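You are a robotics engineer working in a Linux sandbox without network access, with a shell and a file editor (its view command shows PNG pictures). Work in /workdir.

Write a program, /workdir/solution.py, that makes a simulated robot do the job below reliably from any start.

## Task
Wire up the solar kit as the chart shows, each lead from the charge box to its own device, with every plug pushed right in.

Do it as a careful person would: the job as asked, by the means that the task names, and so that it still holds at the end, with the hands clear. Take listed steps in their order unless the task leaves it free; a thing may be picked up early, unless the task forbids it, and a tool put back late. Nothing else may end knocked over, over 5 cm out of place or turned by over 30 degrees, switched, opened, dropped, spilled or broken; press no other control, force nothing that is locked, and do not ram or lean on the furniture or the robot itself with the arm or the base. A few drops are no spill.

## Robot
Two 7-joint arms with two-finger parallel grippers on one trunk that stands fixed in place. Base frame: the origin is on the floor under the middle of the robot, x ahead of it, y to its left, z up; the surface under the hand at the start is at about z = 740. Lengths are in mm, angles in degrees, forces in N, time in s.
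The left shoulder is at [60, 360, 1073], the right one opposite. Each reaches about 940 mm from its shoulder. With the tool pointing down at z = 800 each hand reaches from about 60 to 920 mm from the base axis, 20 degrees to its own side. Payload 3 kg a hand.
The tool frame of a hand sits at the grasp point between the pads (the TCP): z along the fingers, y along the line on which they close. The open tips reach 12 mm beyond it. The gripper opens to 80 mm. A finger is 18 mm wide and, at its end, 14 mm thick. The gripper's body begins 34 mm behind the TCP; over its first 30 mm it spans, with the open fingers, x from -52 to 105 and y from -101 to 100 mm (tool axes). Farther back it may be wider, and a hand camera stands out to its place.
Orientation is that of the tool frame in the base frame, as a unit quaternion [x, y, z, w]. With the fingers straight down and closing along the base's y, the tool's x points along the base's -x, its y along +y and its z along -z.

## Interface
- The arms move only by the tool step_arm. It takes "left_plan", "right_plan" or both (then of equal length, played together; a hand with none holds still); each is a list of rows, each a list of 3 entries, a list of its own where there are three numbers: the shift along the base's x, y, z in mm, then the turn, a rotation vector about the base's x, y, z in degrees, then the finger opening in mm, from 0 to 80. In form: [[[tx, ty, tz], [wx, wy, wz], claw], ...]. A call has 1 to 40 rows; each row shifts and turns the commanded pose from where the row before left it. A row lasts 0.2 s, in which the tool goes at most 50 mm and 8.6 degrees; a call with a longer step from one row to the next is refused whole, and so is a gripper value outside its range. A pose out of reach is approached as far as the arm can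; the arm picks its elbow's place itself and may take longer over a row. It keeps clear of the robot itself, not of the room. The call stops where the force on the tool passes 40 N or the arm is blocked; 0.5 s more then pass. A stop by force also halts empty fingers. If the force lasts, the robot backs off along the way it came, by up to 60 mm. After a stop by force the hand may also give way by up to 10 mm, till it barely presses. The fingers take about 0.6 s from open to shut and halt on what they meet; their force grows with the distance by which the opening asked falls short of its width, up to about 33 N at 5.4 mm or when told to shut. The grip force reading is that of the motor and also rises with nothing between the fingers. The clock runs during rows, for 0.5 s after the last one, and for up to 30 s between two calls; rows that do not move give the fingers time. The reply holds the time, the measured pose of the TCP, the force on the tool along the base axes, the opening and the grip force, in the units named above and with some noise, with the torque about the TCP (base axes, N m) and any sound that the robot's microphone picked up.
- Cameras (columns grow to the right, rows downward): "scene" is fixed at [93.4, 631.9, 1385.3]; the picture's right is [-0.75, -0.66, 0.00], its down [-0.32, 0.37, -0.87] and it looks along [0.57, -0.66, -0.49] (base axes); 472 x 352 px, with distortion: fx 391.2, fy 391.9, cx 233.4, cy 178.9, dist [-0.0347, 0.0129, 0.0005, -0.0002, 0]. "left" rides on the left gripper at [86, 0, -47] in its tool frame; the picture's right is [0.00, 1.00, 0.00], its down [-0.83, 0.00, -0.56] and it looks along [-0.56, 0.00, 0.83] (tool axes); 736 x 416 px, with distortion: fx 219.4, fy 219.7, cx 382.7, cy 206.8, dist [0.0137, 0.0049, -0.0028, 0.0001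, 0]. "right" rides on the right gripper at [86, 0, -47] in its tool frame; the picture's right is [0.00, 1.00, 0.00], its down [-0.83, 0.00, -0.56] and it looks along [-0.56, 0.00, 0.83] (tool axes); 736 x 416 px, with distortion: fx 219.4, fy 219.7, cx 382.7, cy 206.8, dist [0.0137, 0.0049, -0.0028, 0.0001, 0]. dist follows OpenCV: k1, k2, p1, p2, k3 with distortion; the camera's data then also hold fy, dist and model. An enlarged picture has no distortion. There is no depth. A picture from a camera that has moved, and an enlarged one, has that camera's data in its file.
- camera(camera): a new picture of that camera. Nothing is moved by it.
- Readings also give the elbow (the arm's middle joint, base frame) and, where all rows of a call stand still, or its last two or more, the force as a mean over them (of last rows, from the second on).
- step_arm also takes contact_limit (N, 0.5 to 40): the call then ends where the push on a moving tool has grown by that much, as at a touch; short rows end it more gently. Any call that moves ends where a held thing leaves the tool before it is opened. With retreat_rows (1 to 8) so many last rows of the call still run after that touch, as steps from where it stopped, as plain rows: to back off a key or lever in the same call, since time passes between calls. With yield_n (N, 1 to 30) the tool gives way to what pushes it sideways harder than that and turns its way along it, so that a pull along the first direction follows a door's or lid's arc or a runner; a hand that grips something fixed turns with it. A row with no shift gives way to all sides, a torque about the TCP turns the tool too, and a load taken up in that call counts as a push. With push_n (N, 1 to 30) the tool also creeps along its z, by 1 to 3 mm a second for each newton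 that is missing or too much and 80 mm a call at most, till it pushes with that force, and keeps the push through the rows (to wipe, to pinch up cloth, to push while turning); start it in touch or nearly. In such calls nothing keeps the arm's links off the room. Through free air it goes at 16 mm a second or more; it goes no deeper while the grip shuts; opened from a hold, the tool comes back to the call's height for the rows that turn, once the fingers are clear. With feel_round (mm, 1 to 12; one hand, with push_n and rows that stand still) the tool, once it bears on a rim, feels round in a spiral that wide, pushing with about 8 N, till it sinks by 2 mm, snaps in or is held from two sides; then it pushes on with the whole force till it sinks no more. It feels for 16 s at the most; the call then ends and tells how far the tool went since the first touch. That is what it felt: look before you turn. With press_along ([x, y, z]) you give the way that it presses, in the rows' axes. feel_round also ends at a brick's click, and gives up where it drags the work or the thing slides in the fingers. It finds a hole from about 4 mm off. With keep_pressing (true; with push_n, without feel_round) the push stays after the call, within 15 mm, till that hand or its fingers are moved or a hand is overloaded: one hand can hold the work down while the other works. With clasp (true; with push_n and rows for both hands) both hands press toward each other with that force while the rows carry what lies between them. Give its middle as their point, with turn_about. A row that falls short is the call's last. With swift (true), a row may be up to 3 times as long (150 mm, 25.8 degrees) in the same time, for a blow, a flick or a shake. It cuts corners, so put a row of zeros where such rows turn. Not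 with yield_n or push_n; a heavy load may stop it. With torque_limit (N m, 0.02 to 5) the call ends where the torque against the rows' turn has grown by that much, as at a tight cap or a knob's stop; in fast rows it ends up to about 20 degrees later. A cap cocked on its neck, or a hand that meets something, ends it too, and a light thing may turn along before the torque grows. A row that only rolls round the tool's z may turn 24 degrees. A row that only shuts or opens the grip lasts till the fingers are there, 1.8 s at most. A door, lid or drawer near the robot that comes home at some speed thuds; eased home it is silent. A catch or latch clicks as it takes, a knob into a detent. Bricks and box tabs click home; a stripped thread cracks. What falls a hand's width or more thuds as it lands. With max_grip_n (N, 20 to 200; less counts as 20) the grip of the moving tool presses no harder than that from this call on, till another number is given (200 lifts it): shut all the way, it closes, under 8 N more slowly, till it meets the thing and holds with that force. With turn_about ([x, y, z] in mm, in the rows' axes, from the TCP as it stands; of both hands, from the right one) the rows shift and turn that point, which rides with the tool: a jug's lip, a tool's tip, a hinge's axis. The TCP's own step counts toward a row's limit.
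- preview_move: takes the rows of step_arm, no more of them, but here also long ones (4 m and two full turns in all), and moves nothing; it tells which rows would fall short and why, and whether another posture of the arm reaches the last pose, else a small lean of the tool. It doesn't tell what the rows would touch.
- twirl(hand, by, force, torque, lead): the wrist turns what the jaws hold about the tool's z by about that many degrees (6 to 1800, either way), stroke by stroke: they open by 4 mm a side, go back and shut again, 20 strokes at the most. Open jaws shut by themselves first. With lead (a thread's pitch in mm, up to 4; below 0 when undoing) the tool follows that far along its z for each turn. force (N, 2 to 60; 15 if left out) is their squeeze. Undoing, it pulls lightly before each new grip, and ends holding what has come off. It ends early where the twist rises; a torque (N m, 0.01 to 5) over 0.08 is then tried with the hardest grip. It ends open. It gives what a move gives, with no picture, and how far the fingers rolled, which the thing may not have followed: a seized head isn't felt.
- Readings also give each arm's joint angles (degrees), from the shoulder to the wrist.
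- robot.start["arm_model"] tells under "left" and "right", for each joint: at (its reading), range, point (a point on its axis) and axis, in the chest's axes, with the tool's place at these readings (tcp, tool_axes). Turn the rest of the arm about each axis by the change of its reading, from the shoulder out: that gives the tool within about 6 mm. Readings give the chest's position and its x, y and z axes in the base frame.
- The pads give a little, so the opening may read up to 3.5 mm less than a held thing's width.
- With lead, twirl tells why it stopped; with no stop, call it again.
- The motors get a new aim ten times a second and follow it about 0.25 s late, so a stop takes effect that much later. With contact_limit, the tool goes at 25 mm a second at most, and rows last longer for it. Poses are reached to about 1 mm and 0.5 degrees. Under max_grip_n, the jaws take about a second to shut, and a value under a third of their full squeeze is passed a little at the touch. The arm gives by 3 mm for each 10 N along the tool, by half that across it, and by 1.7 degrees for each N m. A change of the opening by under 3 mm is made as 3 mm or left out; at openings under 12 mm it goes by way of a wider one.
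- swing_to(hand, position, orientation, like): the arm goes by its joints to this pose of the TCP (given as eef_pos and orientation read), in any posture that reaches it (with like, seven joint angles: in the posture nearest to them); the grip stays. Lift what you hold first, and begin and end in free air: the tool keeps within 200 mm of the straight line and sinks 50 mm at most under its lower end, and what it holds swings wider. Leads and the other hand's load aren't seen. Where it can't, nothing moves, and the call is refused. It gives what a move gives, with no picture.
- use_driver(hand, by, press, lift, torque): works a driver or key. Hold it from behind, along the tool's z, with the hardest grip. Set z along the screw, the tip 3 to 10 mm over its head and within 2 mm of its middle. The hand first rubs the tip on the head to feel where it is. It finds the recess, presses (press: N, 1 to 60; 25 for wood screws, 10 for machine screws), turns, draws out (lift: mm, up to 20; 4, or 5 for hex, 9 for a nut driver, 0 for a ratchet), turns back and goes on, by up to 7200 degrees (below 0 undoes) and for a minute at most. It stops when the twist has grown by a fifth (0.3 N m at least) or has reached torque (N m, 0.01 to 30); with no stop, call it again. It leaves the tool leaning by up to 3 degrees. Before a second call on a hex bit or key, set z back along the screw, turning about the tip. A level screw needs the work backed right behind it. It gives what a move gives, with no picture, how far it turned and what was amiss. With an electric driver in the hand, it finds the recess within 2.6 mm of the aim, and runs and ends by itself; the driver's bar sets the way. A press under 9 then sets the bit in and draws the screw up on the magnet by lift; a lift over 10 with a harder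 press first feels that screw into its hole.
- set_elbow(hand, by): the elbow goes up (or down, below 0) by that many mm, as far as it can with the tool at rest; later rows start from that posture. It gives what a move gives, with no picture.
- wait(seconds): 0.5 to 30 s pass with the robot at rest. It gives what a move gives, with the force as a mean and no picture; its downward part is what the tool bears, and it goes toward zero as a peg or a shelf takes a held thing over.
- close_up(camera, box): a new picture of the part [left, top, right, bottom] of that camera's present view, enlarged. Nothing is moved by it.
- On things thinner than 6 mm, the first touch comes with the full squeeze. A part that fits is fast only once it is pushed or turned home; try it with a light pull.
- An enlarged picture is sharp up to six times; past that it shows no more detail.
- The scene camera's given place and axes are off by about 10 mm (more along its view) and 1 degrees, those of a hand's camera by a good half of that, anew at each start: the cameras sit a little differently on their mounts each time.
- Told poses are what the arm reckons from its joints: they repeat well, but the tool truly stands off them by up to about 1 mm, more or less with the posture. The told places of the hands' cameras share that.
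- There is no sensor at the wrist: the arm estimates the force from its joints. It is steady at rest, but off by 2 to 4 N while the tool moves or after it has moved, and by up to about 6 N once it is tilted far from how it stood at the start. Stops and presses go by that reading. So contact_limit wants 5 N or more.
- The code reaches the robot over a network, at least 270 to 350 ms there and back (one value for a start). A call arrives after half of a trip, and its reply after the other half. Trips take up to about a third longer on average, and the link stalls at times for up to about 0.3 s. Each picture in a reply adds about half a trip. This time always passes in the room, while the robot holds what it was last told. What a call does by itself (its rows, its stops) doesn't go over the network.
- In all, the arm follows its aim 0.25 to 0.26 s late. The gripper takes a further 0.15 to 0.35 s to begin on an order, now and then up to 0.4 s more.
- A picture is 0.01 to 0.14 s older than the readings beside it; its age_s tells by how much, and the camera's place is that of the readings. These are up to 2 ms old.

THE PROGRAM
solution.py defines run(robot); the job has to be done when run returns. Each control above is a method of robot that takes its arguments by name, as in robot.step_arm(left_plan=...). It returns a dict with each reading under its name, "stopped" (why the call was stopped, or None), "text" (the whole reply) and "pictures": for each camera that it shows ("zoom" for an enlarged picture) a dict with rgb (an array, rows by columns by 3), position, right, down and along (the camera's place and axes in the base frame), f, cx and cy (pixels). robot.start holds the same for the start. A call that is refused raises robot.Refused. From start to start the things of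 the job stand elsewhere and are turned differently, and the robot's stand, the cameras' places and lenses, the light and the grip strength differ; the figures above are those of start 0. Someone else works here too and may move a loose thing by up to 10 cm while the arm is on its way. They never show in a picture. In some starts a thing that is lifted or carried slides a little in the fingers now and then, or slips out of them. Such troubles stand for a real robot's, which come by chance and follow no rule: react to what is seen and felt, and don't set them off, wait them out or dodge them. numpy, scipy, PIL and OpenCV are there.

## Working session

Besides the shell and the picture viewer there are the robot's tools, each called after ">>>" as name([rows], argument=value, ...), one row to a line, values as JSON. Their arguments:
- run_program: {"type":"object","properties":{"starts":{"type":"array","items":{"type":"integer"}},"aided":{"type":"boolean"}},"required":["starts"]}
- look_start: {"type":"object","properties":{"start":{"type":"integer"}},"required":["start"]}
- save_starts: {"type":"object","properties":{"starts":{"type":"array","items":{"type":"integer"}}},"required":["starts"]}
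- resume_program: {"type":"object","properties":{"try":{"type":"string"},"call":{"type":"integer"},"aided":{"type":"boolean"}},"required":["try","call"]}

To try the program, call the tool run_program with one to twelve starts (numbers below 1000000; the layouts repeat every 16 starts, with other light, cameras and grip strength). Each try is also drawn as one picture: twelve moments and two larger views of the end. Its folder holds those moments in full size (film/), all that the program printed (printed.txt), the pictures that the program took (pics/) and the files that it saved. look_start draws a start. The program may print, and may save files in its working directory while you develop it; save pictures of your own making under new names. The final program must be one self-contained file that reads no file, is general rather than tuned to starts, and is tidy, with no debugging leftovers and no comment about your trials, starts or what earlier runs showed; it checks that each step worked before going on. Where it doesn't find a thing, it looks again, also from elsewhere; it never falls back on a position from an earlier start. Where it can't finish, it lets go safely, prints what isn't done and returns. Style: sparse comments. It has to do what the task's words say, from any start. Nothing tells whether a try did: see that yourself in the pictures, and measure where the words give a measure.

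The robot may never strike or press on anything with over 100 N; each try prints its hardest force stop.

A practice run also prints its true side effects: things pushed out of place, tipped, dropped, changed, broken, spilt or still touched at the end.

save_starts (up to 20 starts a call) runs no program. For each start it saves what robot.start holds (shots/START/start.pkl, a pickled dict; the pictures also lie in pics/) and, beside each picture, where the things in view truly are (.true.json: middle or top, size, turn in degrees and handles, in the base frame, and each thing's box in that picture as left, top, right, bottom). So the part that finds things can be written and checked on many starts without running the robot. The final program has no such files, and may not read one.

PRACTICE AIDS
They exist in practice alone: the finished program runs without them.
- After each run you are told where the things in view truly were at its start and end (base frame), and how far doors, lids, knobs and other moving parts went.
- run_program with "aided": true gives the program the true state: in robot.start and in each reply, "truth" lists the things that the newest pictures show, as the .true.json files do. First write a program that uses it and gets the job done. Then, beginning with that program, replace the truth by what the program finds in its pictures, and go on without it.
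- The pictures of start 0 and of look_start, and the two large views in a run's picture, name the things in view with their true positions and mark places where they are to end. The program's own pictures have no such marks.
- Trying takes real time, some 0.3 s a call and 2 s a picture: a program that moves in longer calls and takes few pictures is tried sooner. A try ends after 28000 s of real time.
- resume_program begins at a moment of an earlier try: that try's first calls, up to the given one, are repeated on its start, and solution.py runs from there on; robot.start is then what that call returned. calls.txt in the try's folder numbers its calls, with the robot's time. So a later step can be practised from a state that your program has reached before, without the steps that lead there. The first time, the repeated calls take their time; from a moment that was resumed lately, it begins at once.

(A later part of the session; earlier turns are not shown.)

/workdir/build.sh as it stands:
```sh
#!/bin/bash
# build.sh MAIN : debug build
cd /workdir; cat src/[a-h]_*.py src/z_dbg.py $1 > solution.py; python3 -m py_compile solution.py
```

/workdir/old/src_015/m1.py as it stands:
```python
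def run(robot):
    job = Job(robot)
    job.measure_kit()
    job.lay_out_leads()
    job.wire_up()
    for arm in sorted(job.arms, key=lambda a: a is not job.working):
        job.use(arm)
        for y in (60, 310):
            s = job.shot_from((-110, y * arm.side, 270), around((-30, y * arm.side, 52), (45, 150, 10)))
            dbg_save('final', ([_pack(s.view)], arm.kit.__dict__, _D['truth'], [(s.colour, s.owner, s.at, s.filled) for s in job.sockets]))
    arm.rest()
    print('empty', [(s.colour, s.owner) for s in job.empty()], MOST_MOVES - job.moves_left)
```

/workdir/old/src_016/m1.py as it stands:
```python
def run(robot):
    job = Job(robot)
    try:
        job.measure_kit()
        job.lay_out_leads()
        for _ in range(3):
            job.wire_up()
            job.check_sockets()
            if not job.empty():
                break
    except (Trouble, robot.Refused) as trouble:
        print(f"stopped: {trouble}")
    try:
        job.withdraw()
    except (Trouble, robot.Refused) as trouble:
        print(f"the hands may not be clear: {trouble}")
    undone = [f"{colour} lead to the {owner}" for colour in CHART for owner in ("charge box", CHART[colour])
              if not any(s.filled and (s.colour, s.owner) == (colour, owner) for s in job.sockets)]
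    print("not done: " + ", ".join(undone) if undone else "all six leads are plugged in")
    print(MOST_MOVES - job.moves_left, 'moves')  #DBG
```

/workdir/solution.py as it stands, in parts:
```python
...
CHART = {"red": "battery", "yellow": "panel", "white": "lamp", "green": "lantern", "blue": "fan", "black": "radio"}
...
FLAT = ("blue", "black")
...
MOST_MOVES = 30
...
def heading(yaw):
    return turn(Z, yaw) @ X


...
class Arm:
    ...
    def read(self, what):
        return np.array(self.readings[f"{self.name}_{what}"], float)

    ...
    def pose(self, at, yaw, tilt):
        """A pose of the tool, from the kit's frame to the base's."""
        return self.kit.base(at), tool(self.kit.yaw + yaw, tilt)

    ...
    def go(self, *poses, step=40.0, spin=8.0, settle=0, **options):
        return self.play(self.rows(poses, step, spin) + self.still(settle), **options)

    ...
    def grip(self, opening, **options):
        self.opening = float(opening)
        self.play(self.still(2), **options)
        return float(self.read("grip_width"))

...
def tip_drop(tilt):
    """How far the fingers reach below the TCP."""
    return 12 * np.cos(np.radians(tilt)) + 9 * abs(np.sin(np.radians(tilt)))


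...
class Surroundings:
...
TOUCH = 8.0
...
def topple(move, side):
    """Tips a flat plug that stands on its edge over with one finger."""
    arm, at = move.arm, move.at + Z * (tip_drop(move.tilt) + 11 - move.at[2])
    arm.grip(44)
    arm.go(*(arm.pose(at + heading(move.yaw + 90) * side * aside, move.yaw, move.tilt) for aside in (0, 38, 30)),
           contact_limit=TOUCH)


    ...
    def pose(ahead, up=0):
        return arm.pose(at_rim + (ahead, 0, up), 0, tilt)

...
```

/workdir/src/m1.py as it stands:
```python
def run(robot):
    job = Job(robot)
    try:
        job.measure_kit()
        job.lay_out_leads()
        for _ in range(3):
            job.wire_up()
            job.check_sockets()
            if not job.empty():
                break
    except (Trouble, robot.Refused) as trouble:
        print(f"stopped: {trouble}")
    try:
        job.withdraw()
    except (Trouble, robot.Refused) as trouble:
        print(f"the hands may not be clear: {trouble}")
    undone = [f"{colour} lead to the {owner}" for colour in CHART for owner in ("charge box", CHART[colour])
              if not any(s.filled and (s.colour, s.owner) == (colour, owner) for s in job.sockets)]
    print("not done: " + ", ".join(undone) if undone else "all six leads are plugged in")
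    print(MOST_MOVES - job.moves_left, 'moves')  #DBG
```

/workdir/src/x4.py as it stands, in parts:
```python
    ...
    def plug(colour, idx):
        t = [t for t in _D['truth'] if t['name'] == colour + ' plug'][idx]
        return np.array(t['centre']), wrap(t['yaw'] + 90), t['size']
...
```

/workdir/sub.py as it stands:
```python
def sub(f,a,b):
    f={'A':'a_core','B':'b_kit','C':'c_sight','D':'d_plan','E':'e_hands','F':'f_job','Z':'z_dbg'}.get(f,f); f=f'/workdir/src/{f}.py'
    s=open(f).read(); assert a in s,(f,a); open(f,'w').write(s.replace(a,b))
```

```bash
cd /workdir && cut -c1-170 runs/017_start56/dbg.txt | head -60; ls runs/017_start56
```

```text
544   mv r [-150.  -653.3  232.8] y-0 t-22.1 w 79.8 F [ 2 -1  2] q [-22  26  -8  95  -7  78 -27] 
546   mv r [-227.1 -417.4  239.5] y-0 t-9.1 w 79.8 F [ 0 -2  2] q [-11  -7   0 139  -2  56  -9] 
549   mv r [-322.  -581.1  246.4] y-0 t1.9 w 79.8 F [0 1 1] q [-22 -16 -16 150  -4  44 -34] 
549 SCENE 1 at -215,-540 found 3 of 10 cpu 2 gre(-364 -607 10|-92) blu(-297 -607 7|-80) bla(-215 -638 8|-96)
549     TRUE before (-214 -637 10|-170 t90) (-248 -68 11|-6 t87)
557   mv r [-215.  -638.8  114.8] y-96 t0.0 w 30.5 F [-1 -1  3] q [-20  20 -15 130   9  32  55] 
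559   mv r [-215.2 -638.    39.4] y-96 t0.0 w 30.5 F [0 0 2] q [-22  30 -11 128  14  23  51] 
561   mv r [-214.5 -638.7   16.1] y-96 t-0.2 w 30.5 F [ 0 -1  2] q [-25  33  -9 127  14  21  51] 
563   mv r [-214.6 -638.6   16. ] y-96 t-0.2 w 11.5 F [ 0 -1  2] q [-25  33  -9 127  14  21  51] 
564   mv r [-214.1 -638.5   16.1] y-96 t-0.2 w 44.5 F [ 0 -1  1] q [-25  33  -9 127  14  21  51] 
566   mv r [-200.1 -640.3   24.8] y-96 t0.0 w 44.5 F [-2 -1  2] q [-23  33 -10 124  13  23  53] 
567   mv r [-195.  -639.9   28.6] y-96 t0.0 w 44.5 F [-2  0  2] q [-23  33 -10 124  13  24  53] 
569   mv r [-188.  -642.1   32.2] y-96 t0.0 w 44.5 F [-2 -1  1] q [-22  34 -10 122  13  25  54] 
571   mv r [-179.5 -642.2   30. ] y-96 t-0.2 w 44.5 F [-1  0  0] q [-22  34 -10 121  13  26  54] 
573   mv r [-179.  -642.   170.2] y-96 t-0.1 w 44.5 F [ 1 -2  2] q [-18  17 -15 123   7  41  58] 
577   mv r [-150.6 -652.4  234.2] y-0 t-21.7 w 80.0 F [ 1 -1  3] q [-25  26  -4  95  -9  78 -26] 
579   mv r [-225.9 -418.9  239.5] y-0 t-8.8 w 80.0 F [0 0 1] q [-15  -6   4 139  -2  56 -10] 
582   mv r [-323.2 -580.6  246.2] y0 t2.3 w 80.0 F [ 0 -2  2] q [-25 -17 -12 151  -3  44 -35] 
582 SCENE 6 at -215,-540 found 3 of 10 cpu 4 gre(-364 -607 9|-92) blu(-297 -607 6|-80) bla(-197 -633 6|-91)
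582     TRUE before (-197 -633 7|89 t90) (-248 -68 10|-8 t88)
589   mv r [-197.6 -632.7  115.5] y-91 t-0.3 w 30.5 F [-1 -1  0] q [-24  20  -9 127   6  33  53] 
591   mv r [-197.7 -633.8   39.8] y-91 t0.1 w 30.5 F [-1  0  2] q [-25  31  -7 126   9  24  51] 
593   mv r [-197.2 -633.1   15.9] y-91 t0.1 w 30.5 F [1 1 3] q [-26  34  -6 125  10  22  50] 
595   mv r [-197.3 -633.1   16.1] y-91 t0.1 w 17.2 F [1 1 3] q [-26  34  -6 125  10  22  50] 
597   mv r [-197.2 -633.1   16. ] y-91 t0.1 w 44.2 F [1 1 3] q [-26  34  -6 125  10  22  50] 
599   mv r [-197.4 -632.6  170.1] y-91 t0.2 w 44.2 F [-1 -1  2] q [-22  14 -11 127   4  39  54] 
602   mv r [-185.8 -179.2  194.5] y-0 t-21.6 w 80.0 F [-1 -2  3] q [  1  14  15 120   3  67  15] 
604   mv r [-249.6   24.7  201.4] y-1 t-8.6 w 80.0 F [ 0 -1  2] q [ 17  13  24 122   0  52  40] 
607   mv r [-333.3 -114.8  210.1] y0 t2.4 w 80.0 F [ 2 -1  3] q [ 12 -18  23 157   9  37  27] 
607 SCENE 7 at -250,-80 found 4 of 10 cpu 5 red(-335 60 9|-93) gre(-219 -61 7|70) blu(-324 -65 6|89) bla(-246 -69 10|85)?0.51/0.21
607     TRUE before (-197 -633 7|89 t90) (-248 -68 10|-8 t88)
614   mv r [-246.5  -70.4  114.8] y85 t0.4 w 30.0 F [-1  0  1] q [ 11  13  20 140  -9  28 -46] 
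616   mv r [-246.   -67.6   39.7] y85 t-0.2 w 30.0 F [0 0 2] q [ 16  25  13 137 -18  19 -39] 
618   mv r [-245.2  -68.8   27.4] y85 t-0.2 w 30.0 F [0 0 6] q [ 17  28  12 136 -19  18 -39] stopped in row 7 (right hand): TOUCH
calls.txt
d001_survey.pkl
d002_up.jpg
d003_up.jpg
d004_up.jpg
d005_up.jpg
d006_survey.pkl
d007_survey.pkl
dbg.txt
film
film.png
pics
printed.txt
solution.py
```

```bash
cd /workdir && cat brief.py seg.sh; cat src/r1.py | head -20; df -h . | tail -1; du -sh runs
```

```text
import sys,glob,re
for d in sorted(glob.glob(f'runs/{sys.argv[1]}'),key=lambda d:int(d.split('start')[1])):
    out=[];n=0;prev=''
    for l in open(d+'/dbg.txt'):
        w=l.split()
        if len(w)<2 or w[1]=='mv' and 'passed its' not in l and 'pop' not in l and 'thud' not in l: continue
        if w[1]=='SCENE':
            n=w[2]
            if prev=='SCENE': out.append('@'+w[4])
        elif w[1]=='MOVE':
            m=re.search(r'\[(.*)\] yaw (\S+) tilt (\S+) open (\S+) behind (\S+) cost (\S+) ?(.*)',l); p=[round(float(x)) for x in m[1].split()]
            out.append(f'#{n} {"O" if w[3]=="out" and w[2]=="lay" else w[2][0].upper()} {w[4][:3]} {w[5][0]}({p[0]},{p[1]}|{m[2]})'+(f'b{m[5]}' if w[2]=='lay' else '')+f' c{float(m[6]):.0f} {m[7][:3]}'.rstrip())
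        elif w[1]=='place': out.append('>'+','.join(str(round(float(x))) for x in re.search(r'\[(.*)\]',l)[1].split()))
        elif w[1]=='TROUBLE': out.append(f'!!{w[0]}s '+' '.join(w[2:])[:38])
        elif w[1]=='seated': out.append('OK'+w[2])
        elif w[1]=='not': out.append('no')
        elif w[1]=='NOTE': out.append(' '.join(w[2:]))
        elif 'passed its limit' in l: out.append('FORCE'+re.search(r'limit at (\d+)',l)[1]+f'@{w[0]}s')
        if 'heard: pop' in l: out.append('POP@'+w[0])
        if 'thud' in l: out.append('THUD@'+w[0])
        prev=w[1]
    t=' '.join(out)+' '
    t=re.sub(r'((?:#\d+ L (\w+) \S+ c\d+ >\S+ ){2})(?:#\d+ L \2 \S+ c\d+ >\S+ )+',r'\1... ',t)
    if len(sys.argv)>2: t=re.sub(r'#\d+ P (\w+) \S+ c\d+ \w+ OK0',r'P\1',t); t=re.sub(r'#\d+ O (\w+) \S+ c\d+',r'O\1',t)
    print(d[5:],t,'\n')
#!/bin/bash
# seg.sh RUN_start N : log between SCENE N and the next SCENE, without joints
awk -v n="$2" '$2=="SCENE"{p=($3==n)} p' runs/$1/dbg.txt | sed 's/ q \[[^]]*\]//; s/  */ /g; s/ hand out of reach, approached as far as the arm can/ OOR/' | cut -c1-${4:-190} | head -${3:-30}
def resumed(robot):
    robot.start['arm_model'] = {'left': {'point': [[60, 360, 0]]}, 'right': {'point': [[60, -360, 0]]}}
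    robot.start['pictures'] = {n: robot.camera(camera=n)['pictures'][n] for n in ('left', 'right')}
    robot.start.setdefault('chest position', [0, 0, 1073])
    job = Job(robot)
    for arm in job.arms:
        m, yaw, e = {'left': ([719.8588781245938, -29.98383708439399, 791.3189318564123], -0.03470426174533979, [-1.9623508751266832, 1.638961680529418, 14.809468054106382, -0.6248731626939623, -0.183118464715102, 0.2859914827610416]), 'right': ([719.0579774215804, -30.081554532918823, 791.0232129892879], -0.2085031034331699, [4.748514434437852, 1.842768428881563, 3.2280832962822674, -0.1563064982569313, -0.42201957422171293, 0.04162487888624495])}[arm.name]
        arm.kit, arm.mount_error = Kit(np.array(m), yaw), np.array(e)
    job.sockets = [Socket(c, o, np.array(a), f) for c, o, a, f in [('red', 'charge box', [0.0, 100.0, 52.0], False), ('red', 'battery', [1.1548661700643902e-15, 304.82901192009444, 52.253604465723015], False), ('yellow', 'charge box', [0.0, 60.0, 52.0], False), ('yellow', 'panel', [5.939107381321453e-14, 409.9859724521636, 51.79370046332474], False), ('white', 'charge box', [0.0, 20.0, 52.0], True), ('white', 'lamp', [2.602182949882535e-14, 199.95537521541115, 52.08831713199618], True), ('green', 'charge box', [0.0, -20.0, 52.0], False), ('green', 'lantern', [-2.918998441118567e-14, -194.75766588151453, 52.72779014706611], False), ('blue', 'charge box', [0.0, -60.0, 52.0], False), ('blue', 'fan', [-3.371977104239764e-14, -424.8513440370559, 53.388009411096554], False), ('black', 'charge box', [0.0, -100.0, 52.0], False), ('black', 'radio', [-4.302374982746385e-14, -304.60767456144094, 52.74977754354472], False)]]
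    job.working = job.arms[True]
    return job
def run(robot):
    job = resumed(robot)
    arm = job.working
    for place, hows in (((-215, -540), ('up', 'up-', 'press')), ((-250, -80), ('press', 'press-', 'up'))):
        for how in hows:
            scene = job.survey(place)
            plug = max((p for p in scene.plugs if p.colour == 'black'), key=lambda p: p.score)
            dbg_true('before', arm, 'black')
            move = Move('lay aside', plug, np.array([*plug.at[:2], 16.]), plug.yaw, 0, 30, 0, arm=arm)
/dev/vda        252G  4.1G   78G   5% /
2.6G	runs
```

```bash
cd /workdir && python3 - <<'E'
from sub import sub
sub('E','''    """Tips a flat plug that stands on its edge over with one finger."""
    arm, at = move.arm, move.at + Z * (tip_drop(move.tilt) + 11 - move.at[2])
    arm.grip(44)
    arm.go(*(arm.pose(at + heading(move.yaw + 90) * side * aside, move.yaw, move.tilt) for aside in (0, 38, 30)),
           contact_limit=TOUCH)
''','''    """Tips over a flat plug that stands on its edge, with a finger that rises as it sweeps across."""
    arm, across = move.arm, heading(move.yaw + 90) * side
    tilt = move.tilt if move.plug.at[0] > -150 else 0
    arm.grip(44)
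    arm.go(*(arm.pose(np.r_[move.plug.at[:2], tip_drop(tilt) + up] + across * aside, move.yaw, tilt)
             for aside, up in ((0, 12), (15, 12), (20, 15.5), (26, 18), (36, 17.5))), contact_limit=TOUCH)
''')
sub('E','''        if move.socket and plug.colour in FLAT and abs(width - 11.2) < 1.2:
            topple(move, np.random.choice((-1, 1)))
''','''        if plug.colour in FLAT and move.kind != "lay aside" and abs(move.behind) <= 11 and abs(width - 11.4) < 1.2:
            topple(move, np.random.choice((-1, 1)))
''')
sub('A','MOST_MOVES = 30','MOVES_PER_LEAD = 16')
sub('F','''        self.working, self.moves_left = None, MOST_MOVES
''','''        self.working = None
        self.moves_left = dict.fromkeys(CHART, MOVES_PER_LEAD)
''')
sub('F','''            if not any(np.linalg.norm(plug.at - p.at) < 60 for p in wanted):
''','''            if self.moves_left[plug.colour] <= 0 or not any(np.linalg.norm(plug.at - p.at) < 60 for p in wanted):
''')
sub('F','''        self.moves_left -= 1
''','''        self.moves_left[colour] -= 1
''')
sub('F','''        scenes = []
        while self.moves_left > 0:
''','''        scenes, colours = [], [colour for colour in colours if self.moves_left[colour] > 0]
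        while colours:
''')
sub('m1',"print(MOST_MOVES - job.moves_left, 'moves')","print(6 * MOVES_PER_LEAD - sum(job.moves_left.values()), 'moves')")
E
cat > final.sh <<'E'
#!/bin/bash
# final.sh : clean build without debugging
cd /workdir; cat src/[a-h]_*.py src/m1.py | grep -v '#DBG' > /tmp/raw.py
python3 - <<'P'
import re
s=open('/tmp/raw.py').read()
s=re.sub(r'\n+(# ---- .* ----)\n',r'\n\n\n\1\n',s)
s=re.sub(r'\n+def run\(robot\)',r'\n\n\ndef run(robot)',s)
open('/workdir/solution.py','w').write(s.rstrip()+'\n')
P
python3 -m py_compile solution.py && ! grep -n 'dbg\|_D\[\|\.other\b' solution.py; python3 -m pyflakes solution.py 2>/dev/null; wc -l solution.py
E
chmod +x final.sh; ./final.sh; ./build.sh src/m1.py
```

```text
1264 solution.py
```

>>> run_program(starts=[64,65,66,67,68,70,71,72,73,74,77,79], aided=false)

```text
start 64: the program ran to its end; ended at 1214 s after 489 calls; force stops 0; side effects: none; picture: runs/018_start64/film.png
truly, at the start (base frame, mm): yellow lead middle [502.0, -186.0, 743.0]; yellow plug middle [529.0, -32.0, 747.0], turned -17.0 degrees; yellow plug middle [561.0, -42.0, 747.0], turned -19.0 degrees; red lead middle [657.0, 281.0, 743.0]; red plug middle [695.0, 131.0, 747.0], turned -164.0 degrees; red plug middle [727.0, 141.0, 747.0], turned -160.0 degrees; white lead middle [715.0, -141.0, 742.0]; white plug middle [695.0, 4.0, 747.0], turned 20.0 degrees; white plug middle [727.0, 16.0, 747.0], turned 20.0 degrees; green lead middle [492.0, 214.0, 743.0]; green plug middle [488.0, 58.0, 747.0], turned -175.0 degrees; green plug middle [522.0, 61.0, 747.0], turned -175.0 degrees; black lead middle [686.0, 349.0, 744.0]; black plug middle [614.0, 210.0, 746.0], turned 159.0 degrees; black plug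 middle [645.0, 200.0, 746.0], turned 162.0 degrees; blue lead middle [507.0, -79.0, 742.0]
truly, at the end (base frame, mm): yellow lead middle [645.0, 311.0, 760.0]; yellow plug middle [755.0, 130.0, 791.0], turned -90.0 degrees; yellow plug middle [755.0, 480.0, 792.0], turned -90.0 degrees; red lead middle [615.0, 273.0, 756.0]; red plug middle [755.0, 170.0, 792.0], turned -90.0 degrees; red plug middle [755.0, 375.0, 792.0], turned -90.0 degrees; white lead middle [616.0, 208.0, 758.0]; white plug middle [754.0, 270.0, 791.0], turned -90.0 degrees; white plug middle [754.0, 90.0, 791.0], turned -89.0 degrees; green lead middle [610.0, -48.0, 759.0]; green plug middle [754.0, -125.0, 793.0], turned -90.0 degrees; green plug middle [755.0, 50.0, 792.0], turned -90.0 degrees; black lead middle [615.0, -145.0, 756.0]; black plug middle [754.0, -235.0, 792.0], turned -90.0 degrees; black plug middle [754.0, -30.0, 792.0], turned -89.0 degrees; blue lead middle [643.0, -169.0, 758.0]
all six leads are plugged in
22 moves

start 65: the program ran to its end; ended at 1238 s after 500 calls; force stops 0; side effects: none; picture: runs/018_start65/film.png
truly, at the start (base frame, mm): yellow lead middle [589.0, -284.0, 743.0]; yellow plug middle [531.0, -139.0, 747.0], turned 16.0 degrees; yellow plug middle [564.0, -130.0, 747.0], turned 16.0 degrees; red lead middle [705.0, 302.0, 743.0]; red plug middle [705.0, 146.0, 747.0], turned -174.0 degrees; red plug middle [739.0, 150.0, 747.0], turned -173.0 degrees; white lead middle [687.0, -254.0, 744.0]; white plug middle [702.0, -99.0, 747.0], turned -12.0 degrees; white plug middle [736.0, -106.0, 747.0], turned -8.0 degrees; green lead middle [608.0, 166.0, 743.0]; green plug middle [501.0, 51.0, 747.0],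 turned 146.0 degrees; green plug middle [529.0, 32.0, 747.0], turned 144.0 degrees; black lead middle [572.0, 186.0, 744.0]; black plug middle [634.0, 43.0, 746.0], turned -151.0 degrees; black plug middle [665.0, 63.0, 746.0], turned -158.0 degrees; blue lead middle [714.0, -174.0, 742.0]
truly, at the end (base frame, mm): yellow lead middle [636.0, 258.0, 761.0]; yellow plug middle [754.0, 430.0, 792.0], turned -90.0 degrees; yellow plug middle [755.0, 80.0, 792.0], turned -90.0 degrees; red lead middle [613.0, 225.0, 759.0]; red plug middle [754.0, 120.0, 793.0], turned -90.0 degrees; red plug middle [755.0, 325.0, 792.0], turned -90.0 degrees; white lead middle [612.0, 140.0, 757.0]; white plug middle [755.0, 220.0, 792.0], turned -90.0 degrees; white plug middle [755.0, 40.0, 791.0], turned -90.0 degrees; green lead middle [631.0, -78.0, 767.0]; green plug middle [755.0, 0.0, 792.0], turned -90.0 degrees; green plug middle [755.0, -175.0, 792.0], turned 63.0 degrees; black lead middle [638.0, -227.0, 760.0]; black plug middle [754.0, -80.0, 792.0], turned -90.0 degrees; black plug middle [754.0, -285.0, 792.0], turned -90.0 degrees; blue lead middle [646.0, -221.0, 757.0]
all six leads are plugged in
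21 moves

start 66: the program ran to its end; ended at 1948 s after 871 calls; force stops 0; side effects: none; picture: runs/018_start66/film.png
truly, at the start (base frame, mm): yellow lead middle [627.0, -221.0, 745.0]; yellow plug middle [526.0, -100.0, 747.0], turned 30.0 degrees; yellow plug middle [557.0, -85.0, 747.0], turned 28.0 degrees; red lead middle [655.0, 178.0, 743.0]; red plug middle [630.0, 30.0, 747.0], turned -175.0 degrees; red plug middle [665.0, 19.0, 747.0], turned -179.0 degrees; white lead middle [677.0, -185.0, 745.0]; white plug middle [701.0, -32.0, 747.0], turned -15.0 degrees; white plug middle [734.0, -40.0, 747.0], turned -18.0 degrees; green lead middle [545.0, 313.0, 743.0]; green plug middle [514.0, 157.0, 747.0], turned 172.0 degrees; green plug middle [550.0, 162.0, 747.0], turned -179.0 degrees; black lead middle [613.0, 285.0, 742.0]; black plug middle [606.0, 122.0, 746.0], turned -173.0 degrees; black plug middle [656.0, 144.0, 746.0], turned 174.0 degrees; blue lead middle [627.0, -225.0, 744.0]
truly, at the end (base frame, mm): yellow lead middle [636.0, 259.0, 760.0]; yellow plug middle [755.0, 430.0, 792.0], turned -90.0 degrees; yellow plug middle [755.0, 80.0, 792.0], turned -90.0 degrees; red lead middle [614.0, 224.0, 757.0]; red plug middle [755.0, 120.0, 792.0], turned -90.0 degrees; red plug middle [755.0, 325.0, 792.0], turned -90.0 degrees; white lead middle [608.0, -244.0, 750.0]; white plug middle [467.0, -214.0, 749.0], turned 138.0 degrees; white plug middle [612.0, -342.0, 747.0], turned -165.0 degrees; green lead middle [619.0, -124.0, 760.0]; green plug middle [755.0, -175.0, 792.0], turned -90.0 degrees; green plug middle [755.0, 0.0, 792.0], turned -90.0 degrees; black lead middle [613.0, -191.0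, 758.0]; black plug middle [754.0, -285.0, 792.0], turned -90.0 degrees; black plug middle [754.0, -80.0, 792.0], turned -90.0 degrees; blue lead middle [713.0, -242.0, 770.0]
could not lay aside the white lead this time: the right hand was held up on its way
could not lay aside the white lead this time: the right hand was held up on its way
could not plug in the white lead this time: something lies under the fingers
could not plug in the white lead this time: the right hand was held up on its way
could not plug in the white lead this time: the right hand was held up on its way
not done: white lead to the charge box, white lead to the lamp
33 moves

start 67: the program ran to its end; ended at 1130 s after 460 calls; force stops 0; side effects: none; picture: runs/018_start67/film.png
truly, at the start (base frame, mm): yellow lead middle [385.0, -255.0, 743.0]; yellow plug middle [447.0, -112.0, 747.0], turned -30.0 degrees; yellow plug middle [476.0, -129.0, 747.0], turned -30.0 degrees; red lead middle [653.0, 233.0, 742.0]; red plug middle [649.0, 82.0, 747.0], turned 173.0 degrees; red plug middle [682.0, 78.0, 747.0], turned 173.0 degrees; white lead middle [681.0, -181.0, 742.0]; white plug middle [648.0, -33.0, 747.0], turned 13.0 degrees; white plug middle [681.0, -25.0, 747.0], turned 13.0 degrees; green lead middle [505.0, 109.0, 743.0]; green plug middle [465.0, -42.0, 747.0], turned 172.0 degrees; green plug middle [499.0, -47.0, 747.0], turned 172.0 degrees; black lead middle [573.0, 270.0, 742.0]; black plug middle [541.0, 117.0, 746.0], turned 175.0 degrees; black plug middle [575.0, 114.0, 746.0], turned 175.0 degrees; blue lead middle [616.0, -279.0, 742.0]
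truly, at the end (base frame, mm): yellow lead middle [586.0, 207.0, 760.0]; yellow plug middle [704.0, 380.0, 792.0], turned -90.0 degrees; yellow plug middle [705.0, 30.0, 792.0], turned -90.0 degrees; red lead middle [563.0, 165.0, 757.0]; red plug middle [705.0, 70.0, 791.0], turned -90.0 degrees; red plug middle [705.0, 275.0, 792.0], turned -90.0 degrees; white lead middle [563.0, 99.0, 758.0]; white plug middle [705.0, 170.0, 791.0], turned -90.0 degrees; white plug middle [705.0, -10.0, 792.0], turned -90.0 degrees; green lead middle [560.0, -149.0, 759.0]; green plug middle [705.0, -225.0, 792.0], turned -90.0 degrees; green plug middle [705.0, -50.0, 791.0], turned -90.0 degrees; black lead middle [564.0, -239.0, 756.0]; black plug middle [704.0, -335.0, 792.0], turned -90.0 degrees; black plug middle [704.0, -130.0, 792.0], turned -90.0 degrees; blue lead middle [588.0, -271.0, 762.0]
all six leads are plugged in
20 moves

start 68: the program ran to its end; ended at 1146 s after 456 calls; force stops 0; side effects: none; picture: runs/018_start68/film.png
truly, at the start (base frame, mm): yellow lead middle [481.0, -238.0, 743.0]; yellow plug middle [524.0, -88.0, 747.0], turned -22.0 degrees; yellow plug middle [555.0, -101.0, 747.0], turned -22.0 degrees; red lead middle [717.0, 187.0, 743.0]; red plug middle [681.0, 35.0, 747.0], turned 173.0 degrees; red plug middle [715.0, 31.0, 747.0], turned 173.0 degrees; white lead middle [668.0, -262.0, 743.0]; white plug middle [678.0, -112.0, 747.0], turned 2.0 degrees; white plug middle [712.0, -110.0, 747.0], turned -13.0 degrees; green lead middle [487.0, 230.0, 743.0]; green plug middle [490.0, 74.0, 747.0], turned -173.0 degrees; green plug middle [523.0, 78.0, 747.0], turned -173.0 degrees; black lead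 middle [591.0, 183.0, 742.0]; black plug middle [602.0, 28.0, 746.0], turned -170.0 degrees; black plug middle [636.0, 34.0, 746.0], turned -170.0 degrees; blue lead middle [622.0, -226.0, 743.0]
truly, at the end (base frame, mm): yellow lead middle [634.0, 248.0, 766.0]; yellow plug middle [755.0, 430.0, 792.0], turned -90.0 degrees; yellow plug middle [755.0, 80.0, 792.0], turned -90.0 degrees; red lead middle [614.0, 220.0, 757.0]; red plug middle [755.0, 120.0, 792.0], turned -90.0 degrees; red plug middle [755.0, 325.0, 792.0], turned -90.0 degrees; white lead middle [619.0, 117.0, 771.0]; white plug middle [755.0, 40.0, 792.0], turned -114.0 degrees; white plug middle [755.0, 220.0, 792.0], turned -90.0 degrees; green lead middle [610.0, -99.0, 759.0]; green plug middle [754.0, -175.0, 792.0], turned -90.0 degrees; green plug middle [755.0, 0.0, 792.0], turned -90.0 degrees; black lead middle [613.0, -188.0, 757.0]; black plug middle [754.0, -285.0, 792.0], turned -90.0 degrees; black plug middle [754.0, -80.0, 792.0], turned -90.0 degrees; blue lead middle [654.0, -222.0, 757.0]
all six leads are plugged in
20 moves

start 70: the program ran to its end; ended at 1046 s after 423 calls; force stops 0; side effects: none; picture: runs/018_start70/film.png
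truly, at the start (base frame, mm): yellow lead middle [505.0, -307.0, 743.0]; yellow plug middle [541.0, -156.0, 747.0], turned -20.0 degrees; yellow plug middle [573.0, -168.0, 747.0], turned -20.0 degrees; red lead middle [654.0, 269.0, 743.0]; red plug middle [679.0, 117.0, 747.0], turned -167.0 degrees; red plug middle [713.0, 123.0, 747.0], turned -167.0 degrees; white lead middle [699.0, -264.0, 743.0]; white plug middle [661.0, -113.0, 747.0], turned 8.0 degrees; white plug middle [695.0, -109.0, 747.0], turned 8.0 degrees; green lead middle [517.0, 275.0, 743.0]; green plug middle [524.0, 120.0, 747.0], turned -171.0 degrees; green plug middle [557.0, 125.0, 747.0], turned -171.0 degrees; black lead middle [600.0, 280.0, 743.0]; black plug middle [603.0, 124.0, 746.0], turned -175.0 degrees; black plug middle [636.0, 131.0, 746.0], turned -173.0 degrees; blue lead middle [635.0, -156.0, 742.0]
truly, at the end (base frame, mm): yellow lead middle [636.0, 258.0, 760.0]; yellow plug middle [755.0, 430.0, 792.0], turned -90.0 degrees; yellow plug middle [755.0, 80.0, 792.0], turned -90.0 degrees; red lead middle [613.0, 225.0, 758.0]; red plug middle [755.0, 120.0, 792.0], turned -90.0 degrees; red plug middle [755.0, 325.0, 792.0], turned -90.0 degrees; white lead middle [612.0, 139.0, 758.0]; white plug middle [755.0, 220.0, 792.0], turned -90.0 degrees; white plug middle [755.0, 40.0, 792.0], turned -90.0 degrees; green lead middle [610.0, -99.0, 760.0]; green plug middle [754.0, -175.0, 793.0], turned -90.0 degrees; green plug middle [755.0, 0.0, 792.0], turned -90.0 degrees; black lead middle [613.0, -188.0, 755.0]; black plug middle [754.0, -285.0, 792.0], turned -90.0 degrees; black plug middle [754.0, -80.0, 791.0], turned -90.0 degrees; blue lead middle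 [646.0, -207.0, 761.0]
all six leads are plugged in
18 moves

start 71: the program ran to its end; ended at 1291 s after 513 calls; force stops 1, the hardest at 40 N; side effects: none; picture: runs/018_start71/film.png
truly, at the start (base frame, mm): yellow lead middle [567.0, -163.0, 743.0]; yellow plug middle [528.0, -12.0, 747.0], turned 8.0 degrees; yellow plug middle [562.0, -7.0, 747.0], turned 8.0 degrees; red lead middle [718.0, 324.0, 743.0]; red plug middle [700.0, 169.0, 747.0], turned 180.0 degrees; red plug middle [734.0, 169.0, 747.0], turned 180.0 degrees; white lead middle [680.0, -125.0, 742.0]; white plug middle [683.0, 33.0, 747.0], turned -23.0 degrees; white plug middle [714.0, 19.0, 747.0], turned -23.0 degrees; green lead middle [484.0, 382.0, 743.0]; green plug middle [548.0, 240.0, 747.0], turned -149.0 degrees; green plug middle [577.0, 258.0, 747.0], turned -149.0 degrees; black lead middle [600.0, 269.0, 742.0]; black plug middle [587.0, 117.0, 746.0], turned -144.0 degrees; black plug middle [614.0, 137.0, 746.0], turned -144.0 degrees; blue lead middle [641.0, -198.0, 742.0]
truly, at the end (base frame, mm): yellow lead middle [636.0, 308.0, 761.0]; yellow plug middle [754.0, 480.0, 793.0], turned -90.0 degrees; yellow plug middle [755.0, 130.0, 792.0], turned -90.0 degrees; red lead middle [613.0, 275.0, 757.0]; red plug middle [755.0, 170.0, 792.0], turned -90.0 degrees; red plug middle [755.0, 375.0, 792.0], turned -90.0 degrees; white lead middle [678.0, 178.0, 768.0]; white plug middle [755.0, 90.0, 792.0], turned -90.0 degrees; white plug middle [755.0, 270.0, 792.0], turned -90.0 degrees; green lead middle [609.0, -27.0, 766.0]; green plug middle [755.0, 50.0, 792.0], turned -66.0 degrees; green plug middle [755.0, -125.0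, 792.0], turned -90.0 degrees; black lead middle [621.0, -96.0, 773.0]; black plug middle [754.0, -29.0, 793.0], turned -92.0 degrees; black plug middle [754.0, -235.0, 792.0], turned -90.0 degrees; blue lead middle [639.0, -172.0, 762.0]
could not lay out the white lead this time: the fingers did not get the white plug as they should
could not plug in the black lead this time: the right hand was held up on its way
all six leads are plugged in
23 moves

start 72: the program ran to its end; ended at 1097 s after 446 calls; force stops 1, the hardest at 40 N; side effects: none; picture: runs/018_start72/film.png
truly, at the start (base frame, mm): yellow lead middle [571.0, -316.0, 743.0]; yellow plug middle [495.0, -180.0, 747.0], turned 23.0 degrees; yellow plug middle [526.0, -167.0, 747.0], turned 23.0 degrees; red lead middle [623.0, 208.0, 744.0]; red plug middle [640.0, 52.0, 748.0], turned -171.0 degrees; red plug middle [669.0, 61.0, 747.0], turned -168.0 degrees; white lead middle [673.0, -329.0, 743.0]; white plug middle [630.0, -182.0, 747.0], turned 14.0 degrees; white plug middle [663.0, -174.0, 747.0], turned 14.0 degrees; green lead middle [542.0, 68.0, 744.0]; green plug middle [435.0, -46.0, 747.0], turned 143.0 degrees; green plug middle [463.0, -66.0, 747.0], turned 143.0 degrees; black lead middle [640.0, 135.0, 743.0]; black plug middle [625.0, -20.0, 746.0], turned -180.0 degrees; black plug middle [659.0, -19.0, 746.0], turned -179.0 degrees; blue lead middle [638.0, -240.0, 742.0]
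truly, at the end (base frame, mm): yellow lead middle [586.0, 209.0, 760.0]; yellow plug middle [705.0, 380.0, 792.0], turned -90.0 degrees; yellow plug middle [705.0, 30.0, 792.0], turned -90.0 degrees; red lead middle [562.0, 175.0, 760.0]; red plug middle [705.0, 70.0, 792.0], turned -90.0 degrees; red plug middle [705.0, 275.0, 792.0], turned -90.0 degrees; white lead middle [562.0, 96.0, 757.0]; white plug middle [705.0, 170.0, 792.0], turned -90.0 degrees; white plug middle [705.0, -10.0, 792.0], turned -90.0 degrees; green lead middle [572.0, -182.0, 773.0]; green plug middle [705.0, -50.0, 792.0], turned -90.0 degrees; green plug middle [705.0, -225.0, 792.0], turned -90.0 degrees; black lead middle [587.0, -222.0, 763.0]; black plug middle [704.0, -335.0, 792.0], turned 90.0 degrees; black plug middle [704.0, -131.0, 792.0], turned 91.0 degrees; blue lead middle [587.0, -271.0, 768.0]
all six leads are plugged in
19 moves

start 73: the program ran to its end; ended at 1154 s after 481 calls; force stops 0; side effects: none; picture: runs/018_start73/film.png
truly, at the start (base frame, mm): yellow lead middle [415.0, -226.0, 743.0]; yellow plug middle [455.0, -75.0, 747.0], turned -21.0 degrees; yellow plug middle [487.0, -88.0, 747.0], turned -21.0 degrees; red lead middle [652.0, 234.0, 743.0]; red plug middle [633.0, 80.0, 747.0], turned 179.0 degrees; red plug middle [667.0, 79.0, 747.0], turned 179.0 degrees; white lead middle [681.0, -272.0, 743.0]; white plug middle [647.0, -120.0, 747.0], turned 7.0 degrees; white plug middle [680.0, -116.0, 747.0], turned 7.0 degrees; green lead middle [450.0, 197.0, 743.0]; green plug middle [449.0, 40.0, 747.0], turned -174.0 degrees; green plug middle [483.0, 46.0, 747.0], turned -173.0 degrees; black lead middle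 [516.0, 209.0, 743.0]; black plug middle [560.0, 60.0, 746.0], turned -157.0 degrees; black plug middle [591.0, 73.0, 746.0], turned -156.0 degrees; blue lead middle [531.0, -160.0, 742.0]
truly, at the end (base frame, mm): yellow lead middle [586.0, 258.0, 760.0]; yellow plug middle [705.0, 430.0, 792.0], turned -90.0 degrees; yellow plug middle [705.0, 80.0, 792.0], turned -90.0 degrees; red lead middle [563.0, 225.0, 758.0]; red plug middle [705.0, 120.0, 792.0], turned -90.0 degrees; red plug middle [705.0, 325.0, 792.0], turned -90.0 degrees; white lead middle [562.0, 139.0, 757.0]; white plug middle [705.0, 220.0, 792.0], turned -90.0 degrees; white plug middle [704.0, 39.0, 791.0], turned -88.0 degrees; green lead middle [559.0, -83.0, 766.0]; green plug middle [705.0, -175.0, 792.0], turned 15.0 degrees; green plug middle [705.0, 0.0, 792.0], turned -90.0 degrees; black lead middle [560.0, -183.0, 769.0]; black plug middle [704.0, -80.0, 792.0], turned 90.0 degrees; black plug middle [704.0, -285.0, 792.0], turned 90.0 degrees; blue lead middle [590.0, -222.0, 759.0]
could not plug in the green lead this time: something lies under the fingers
all six leads are plugged in
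22 moves

start 74: the program ran to its end; ended at 1113 s after 452 calls; force stops 0; side effects: none; picture: runs/018_start74/film.png
truly, at the start (base frame, mm): yellow lead middle [556.0, -222.0, 743.0]; yellow plug middle [479.0, -86.0, 747.0], turned 23.0 degrees; yellow plug middle [511.0, -73.0, 747.0], turned 23.0 degrees; red lead middle [663.0, 280.0, 742.0]; red plug middle [654.0, 132.0, 747.0], turned 166.0 degrees; red plug middle [687.0, 124.0, 747.0], turned 166.0 degrees; white lead middle [665.0, -219.0, 743.0]; white plug middle [638.0, -66.0, 747.0], turned 3.0 degrees; white plug middle [672.0, -64.0, 747.0], turned 3.0 degrees; green lead middle [430.0, 190.0, 743.0]; green plug middle [458.0, 37.0, 747.0], turned -164.0 degrees; green plug middle [490.0, 46.0, 747.0], turned -164.0 degrees; black lead middle [560.0, 311.0, 742.0]; black plug middle [569.0, 156.0, 746.0], turned -170.0 degrees; black plug middle [603.0, 161.0, 746.0], turned -170.0 degrees; blue lead middle [597.0, -98.0, 742.0]
truly, at the end (base frame, mm): yellow lead middle [586.0, 308.0, 760.0]; yellow plug middle [705.0, 480.0, 792.0], turned -90.0 degrees; yellow plug middle [705.0, 130.0, 792.0], turned -90.0 degrees; red lead middle [565.0, 259.0, 757.0]; red plug middle [705.0, 170.0, 792.0], turned -90.0 degrees; red plug middle [705.0, 375.0, 792.0], turned -90.0 degrees; white lead middle [562.0, 190.0, 758.0]; white plug middle [704.0, 270.0, 791.0], turned -90.0 degrees; white plug middle [705.0, 90.0, 792.0], turned -90.0 degrees; green lead middle [560.0, -50.0, 760.0]; green plug middle [704.0, -125.0, 792.0], turned -90.0 degrees; green plug middle [705.0, 50.0, 792.0], turned -90.0 degrees; black lead middle [564.0, -140.0, 756.0]; black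 plug middle [704.0, -235.0, 792.0], turned -90.0 degrees; black plug middle [704.0, -30.0, 792.0], turned -90.0 degrees; blue lead middle [588.0, -171.0, 762.0]
all six leads are plugged in
20 moves

start 77: the program ran to its end; ended at 1313 s after 541 calls; force stops 0; side effects: none; picture: runs/018_start77/film.png
truly, at the start (base frame, mm): yellow lead middle [512.0, -400.0, 743.0]; yellow plug middle [542.0, -247.0, 747.0], turned -18.0 degrees; yellow plug middle [575.0, -257.0, 747.0], turned -18.0 degrees; red lead middle [654.0, 200.0, 743.0]; red plug middle [685.0, 47.0, 747.0], turned -162.0 degrees; red plug middle [718.0, 58.0, 747.0], turned -162.0 degrees; white lead middle [663.0, -211.0, 743.0]; white plug middle [683.0, -57.0, 747.0], turned -14.0 degrees; white plug middle [716.0, -65.0, 747.0], turned -14.0 degrees; green lead middle [504.0, 128.0, 743.0]; green plug middle [509.0, -28.0, 747.0], turned -172.0 degrees; green plug middle [543.0, -23.0, 747.0], turned -172.0 degrees; black lead middle [598.0, 125.0, 742.0]; black plug middle [579.0, -30.0, 746.0], turned 179.0 degrees; black plug middle [613.0, -30.0, 746.0], turned 179.0 degrees; blue lead middle [601.0, -269.0, 743.0]
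truly, at the end (base frame, mm): yellow lead middle [635.0, 156.0, 764.0]; yellow plug middle [755.0, 330.0, 792.0], turned -90.0 degrees; yellow plug middle [755.0, -20.0, 792.0], turned -90.0 degrees; red lead middle [613.0, 125.0, 758.0]; red plug middle [755.0, 20.0, 792.0], turned -90.0 degrees; red plug middle [755.0, 225.0, 792.0], turned -90.0 degrees; white lead middle [618.0, 4.0, 766.0]; white plug middle [755.0, -60.0, 792.0], turned -112.0 degrees; white plug middle [755.0, 120.0, 792.0], turned -90.0 degrees; green lead middle [610.0, -200.0, 759.0]; green plug middle [754.0, -275.0, 792.0], turned -90.0 degrees; green plug middle [755.0, -100.0, 792.0], turned -90.0 degrees; black lead middle [613.0, -288.0, 757.0]; black plug middle [754.0, -385.0, 792.0], turned -90.0 degrees; black plug middle [754.0, -180.0, 792.0], turned -90.0 degrees; blue lead middle [659.0, -335.0, 757.0]
could not plug in the red lead this time: the fingers did not get the red plug as they should
could not plug in the red lead this time: the fingers did not get the red plug as they should
could not plug in the red lead this time: the fingers did not get the red plug as they should
could not plug in the red lead this time: the fingers did not get the red plug as they should
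all six leads are plugged in
26 moves

start 79: the program ran to its end; ended at 1602 s after 650 calls; force stops 8, the hardest at 58 N; side effects: none; picture: runs/018_start79/film.png
truly, at the start (base frame, mm): yellow lead middle [600.0, -296.0, 743.0]; yellow plug middle [505.0, -173.0, 747.0], turned 31.0 degrees; yellow plug middle [534.0, -155.0, 747.0], turned 31.0 degrees; red lead middle [705.0, 229.0, 743.0]; red plug middle [704.0, 74.0, 747.0], turned -174.0 degrees; red plug middle [737.0, 77.0, 747.0], turned -174.0 degrees; white lead middle [698.0, -199.0, 742.0]; white plug middle [673.0, -49.0, 747.0], turned 1.0 degrees; white plug middle [707.0, -49.0, 747.0], turned 1.0 degrees; green lead middle [514.0, 208.0, 743.0]; green plug middle [545.0, 56.0, 747.0], turned -162.0 degrees; green plug middle [577.0, 66.0, 747.0], turned -162.0 degrees; black lead middle [652.0, 4.0, 745.0]; black plug middle [682.0, -120.0, 746.0], turned 158.0 degrees; black plug middle [713.0, -133.0, 746.0], turned 158.0 degrees; blue lead middle [507.0, -184.0, 744.0]
truly, at the end (base frame, mm): yellow lead middle [635.0, 156.0, 761.0]; yellow plug middle [754.0, 330.0, 793.0], turned -90.0 degrees; yellow plug middle [755.0, -20.0, 792.0], turned -91.0 degrees; red lead middle [613.0, 123.0, 758.0]; red plug middle [754.0, 20.0, 792.0], turned -90.0 degrees; red plug middle [754.0, 225.0, 792.0], turned -90.0 degrees; white lead middle [623.0, 4.0, 757.0]; white plug middle [754.0, -60.0, 791.0], turned 91.0 degrees; white plug middle [755.0, 120.0, 792.0], turned 56.0 degrees; green lead middle [610.0, -199.0, 759.0]; green plug middle [755.0, -275.0, 792.0], turned -90.0 degrees; green plug middle [755.0, -100.0, 792.0], turned -90.0 degrees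; black lead middle [672.0, -227.0, 759.0]; black plug middle [754.0, -180.0, 792.0], turned 90.0 degrees; black plug middle [754.0, -385.0, 793.0], turned -90.0 degrees; blue lead middle [637.0, -324.0, 760.0]
all six leads are plugged in
25 moves
```

```bash
cd /workdir && cp -r src old/src_018; python3 brief.py '018_start*' s
```

```text
018_start64 Ogre Oblu Oyel #4 L bla l(-115,156|-110)b28 c9 >-193,84,0 Obla #6 D whi r(-56,-72|0) c7 Owhi #8 L red l(-90,107|-49)b45 c12 >-145,36,-90 Ored Pred Pred Pwhi Pwhi #18 L blu r(-280,-578|-72)b28 c10 >-205,-575,-60 Pbla #21 P bla r(-250,-88|89) c1 cha lean0 OK0 Pyel Pyel Pblu Pblu Pgre Pgre  

018_start65 Oyel Ogre Obla THUD@240 #4 D red r(-49,117|0) c8 Ored #6 D whi l(-54,-134|0) c10 Oblu Owhi Pwhi Pwhi Pblu Pblu Pred Pred #21 P bla r(-334,-67|92) c0 cha lean0 lean-4 lean7 OK0 @-370,0 @-185,300 @-185,-300 @-295,-540 #27 L bla r(-291,-538|-110)b8 c5 >-179,-515,-105 Pbla Pgre Pgre Pyel Pyel  

018_start66 Oyel Ogre Obla Ored Oblu @-370,0 @-185,300 @-185,-300 @-222,-540 #10 L whi r(-202,-539|-79)b28 c7 >-349,-443,-60 @-222,-540 #12 L whi r(-227,-558|-79)b0 c7 >-169,-323,-90 @-370,-472 #14 L whi r(-370,-485|-97)b-8 c9 >-434,-455,-105 @-385,-462 #16 L whi r(-424,-425|-105)b28 c11 >-352,-443,-60 @-365,-419 #18 L whi r(-351,-445|-60)b0 c12 >-441,-464,-105 @-385,-464 #20 L whi r(-439,-462|-104)b0 c14 !!709s the right hand was held up on its way @-385,-462 #22 L whi r(-433,-436|-104)b28 c17 >-352,-443,-45 @-372,-424 #24 L whi r(-360,-440|-43)b8 c18 >-436,-457,-105 @-385,-448 #26 L whi r(-442,-482|-105)b-28 c22 !!853s the right hand was held up on its way @-385,-482 #28 L whi r(-432,-447|-105)b8 c23 >-352,-443,-45 @-358,-437 #30 L whi r(-373,-426|-43)b28 c25 >-434,-458,-105 @-385,-430 #32 L whi r(-436,-463|-105)b-8 c30 >-352,-439,-45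 @-346,-445 @-185,-338 @-370,0 @-185,300 @-370,280 @-370,-280 @-185,540 @-370,540 @-353,-441 #42 P whi r(-359,-436|-40) c0 cha !!1148s something lies under the fingers #43 P whi r(-359,-436|-41) c2 cha !!1171s the right hand was held up on its way #44 P whi r(-359,-436|-40) c5 cha !!1186s the right hand was held up on its way #45 L whi r(-332,-459|-40)b-28 c6 >-434,-456,-105 #46 L blu r(-294,-32|128)b-28 c6 >-193,-60,60 #47 P blu r(-250,-63|96) c1 cha no OK4 #49 L blu r(-165,-51|-178)b0 c7 >-205,-262,15 #50 P blu r(-216,-259|36) c8 fan lean0 lean4 lean4 lean4 no OK4 Pred Pred #56 P bla r(-266,-622|-76) c1 rad lean0 OK0 #58 P bla r(-330,-95|90) c0 cha no OK4 #60 P gre r(-336,-615|-92) c0 lan lean0 OK0 Pgre Pyel Pyel  

018_start67 Oyel Ogre Oblu Obla #5 D red r(-56,129|0) c7 Ored #7 D whi l(-54,-18|0) c8 Owhi Pwhi Pwhi Pred Pred Pbla Pbla Pblu #23 P blu r(-332,-73|92) c0 cha lean0 lean4 lean4 lean4 no OK4 Pgre Pgre Pyel Pyel  

018_start68 Ogre Oyel Obla Oblu Owhi #6 D red l(-73,31|0) c8 Ored Pred #10 P red l(-252,70|-76) c1 cha lean0 OK0 Pwhi Pwhi Pblu #18 L blu r(-302,-102|97)b28 c7 >-273,-57,120 Pblu Pbla Pbla #25 P yel l(-341,626|76) c3 pan lean0 OK0 #27 P yel l(-406,105|-113) c2 cha lean0 OK0 Pgre Pgre  

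018_start70 Oyel Ogre Oblu Obla Ored Owhi Pwhi Pwhi Pred Pred Pbla Pbla Pblu Pblu Pgre Pgre Pyel Pyel  

018_start71 Oyel Obla Oblu Owhi !!276s the fingers did not get the white plug #5 L gre l(-236,193|-59)b28 c6 >-253,168,0 Ogre #7 D red r(-56,107|0) c7 Ored Owhi Pwhi Pwhi Pred Pred #18 L gre r(-236,-644|-84)b-8 c6 FORCE40@762s >-193,-635,-75 Pgre Pgre Pblu Pblu #27 P bla r(-374,-578|-56) c0 rad !!1004s the right hand was held up on its way Pbla @-385,-73 #31 P bla r(-414,-85|113) c0 cha no OK4 Pyel Pyel  

018_start72 Oyel Ogre Oblu Ored Obla #6 D whi l(-85,-103|0) c7 Owhi Pwhi Pwhi Pbla @-278,-78 Pbla Pred Pred Pblu Pblu Pgre #27 P gre r(-202,-44|46) c3 cha FORCE40@945s OK0 Pyel Pyel  

018_start73 Oyel Ogre Obla Oblu #5 D red r(-73,69|0) c7 Ored #7 D whi l(-58,-156|0) c8 Owhi Pwhi #11 P whi l(-252,92|-64) c1 cha lean0 OK0 Pred Pred Pblu Pblu #21 L bla r(-358,-654|-94)b-28 c6 >-396,-635,-105 Pbla Pbla #26 P gre r(-339,-623|-62) c0 lan !!915s something lies under the fingers Pgre Pgre Pyel Pyel  

018_start74 Oyel Ogre Oblu Obla #5 D whi r(-67,-152|0) c7 Owhi #7 D red l(-48,78|0) c11 Ored Pred Pred Pwhi Pwhi Pbla Pbla Pblu Pblu #25 P gre r(-342,-626|-73) c0 lan lean0 OK0 Pgre Pyel Pyel  

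018_start77 Ogre Obla Oblu #4 L yel r(-204,-203|72)b28 c7 >-181,-96,15 Oyel Ored Owhi Pwhi #10 L whi l(-248,80|-136)b28 c5 >-229,24,-90 Pwhi Pred #15 P red l(-333,62|-37) c0 cha !!666s the fingers did not get the red plug a #16 P red l(-333,62|-37) c2 cha !!692s the fingers did not get the red plug a #17 L red l(-327,57|-37)b0 c4 >-324,42,-90 #18 P red l(-328,50|-78) c0 cha !!752s the fingers did not get the red plug a #19 P red l(-328,50|-78) c2 cha !!779s the fingers did not get the red plug a #20 L red l(-326,42|-76)b0 c4 >-343,29,-105 Pred Pyel Pyel Pblu Pblu #31 P bla r(-268,-623|-76) c1 rad lean0 OK0 Pbla Pgre Pgre  

018_start79 Oyel Ogre Oblu #4 D red r(-52,170|0) c10 Ored #6 L whi r(-109,-72|80)b105 c14 >-145,0,15 Obla Owhi Pwhi #11 L whi l(-234,74|-139)b0 c5 >-193,67,-60 #12 L whi l(-185,73|-64)b0 c8 >-193,51,-90 #13 P whi l(-188,61|-75) c9 cha FORCE40@639s lean0 FORCE40@640s lean4 FORCE40@642s lean4 lean4 no lean0 lean-4 lean7 lean4 no lean0 lean-4 lean7 lean4 no >-157,33,-60 #15 L whi l(-152,42|-31)b0 c7 >-157,16,-60 #16 P whi l(-158,25|-46) c8 cha FORCE42@819s lean0 FORCE58@820s lean4 FORCE46@822s lean4 FORCE40@823s lean4 no lean0 FORCE48@845s lean-4 lean7 OK4 @-260,58 Pbla @-370,0 @-185,300 #23 P bla r(-256,348|32) c2 rad no OK4 Pred Pred Pblu Pblu Pgre Pgre @-385,81 Pyel @-370,0 @-185,300 #42 P yel l(-313,463|109) c6 pan no no no >-181,468,90 #44 P yel l(-180,465|91) c3 pan lean0 OK0  
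```

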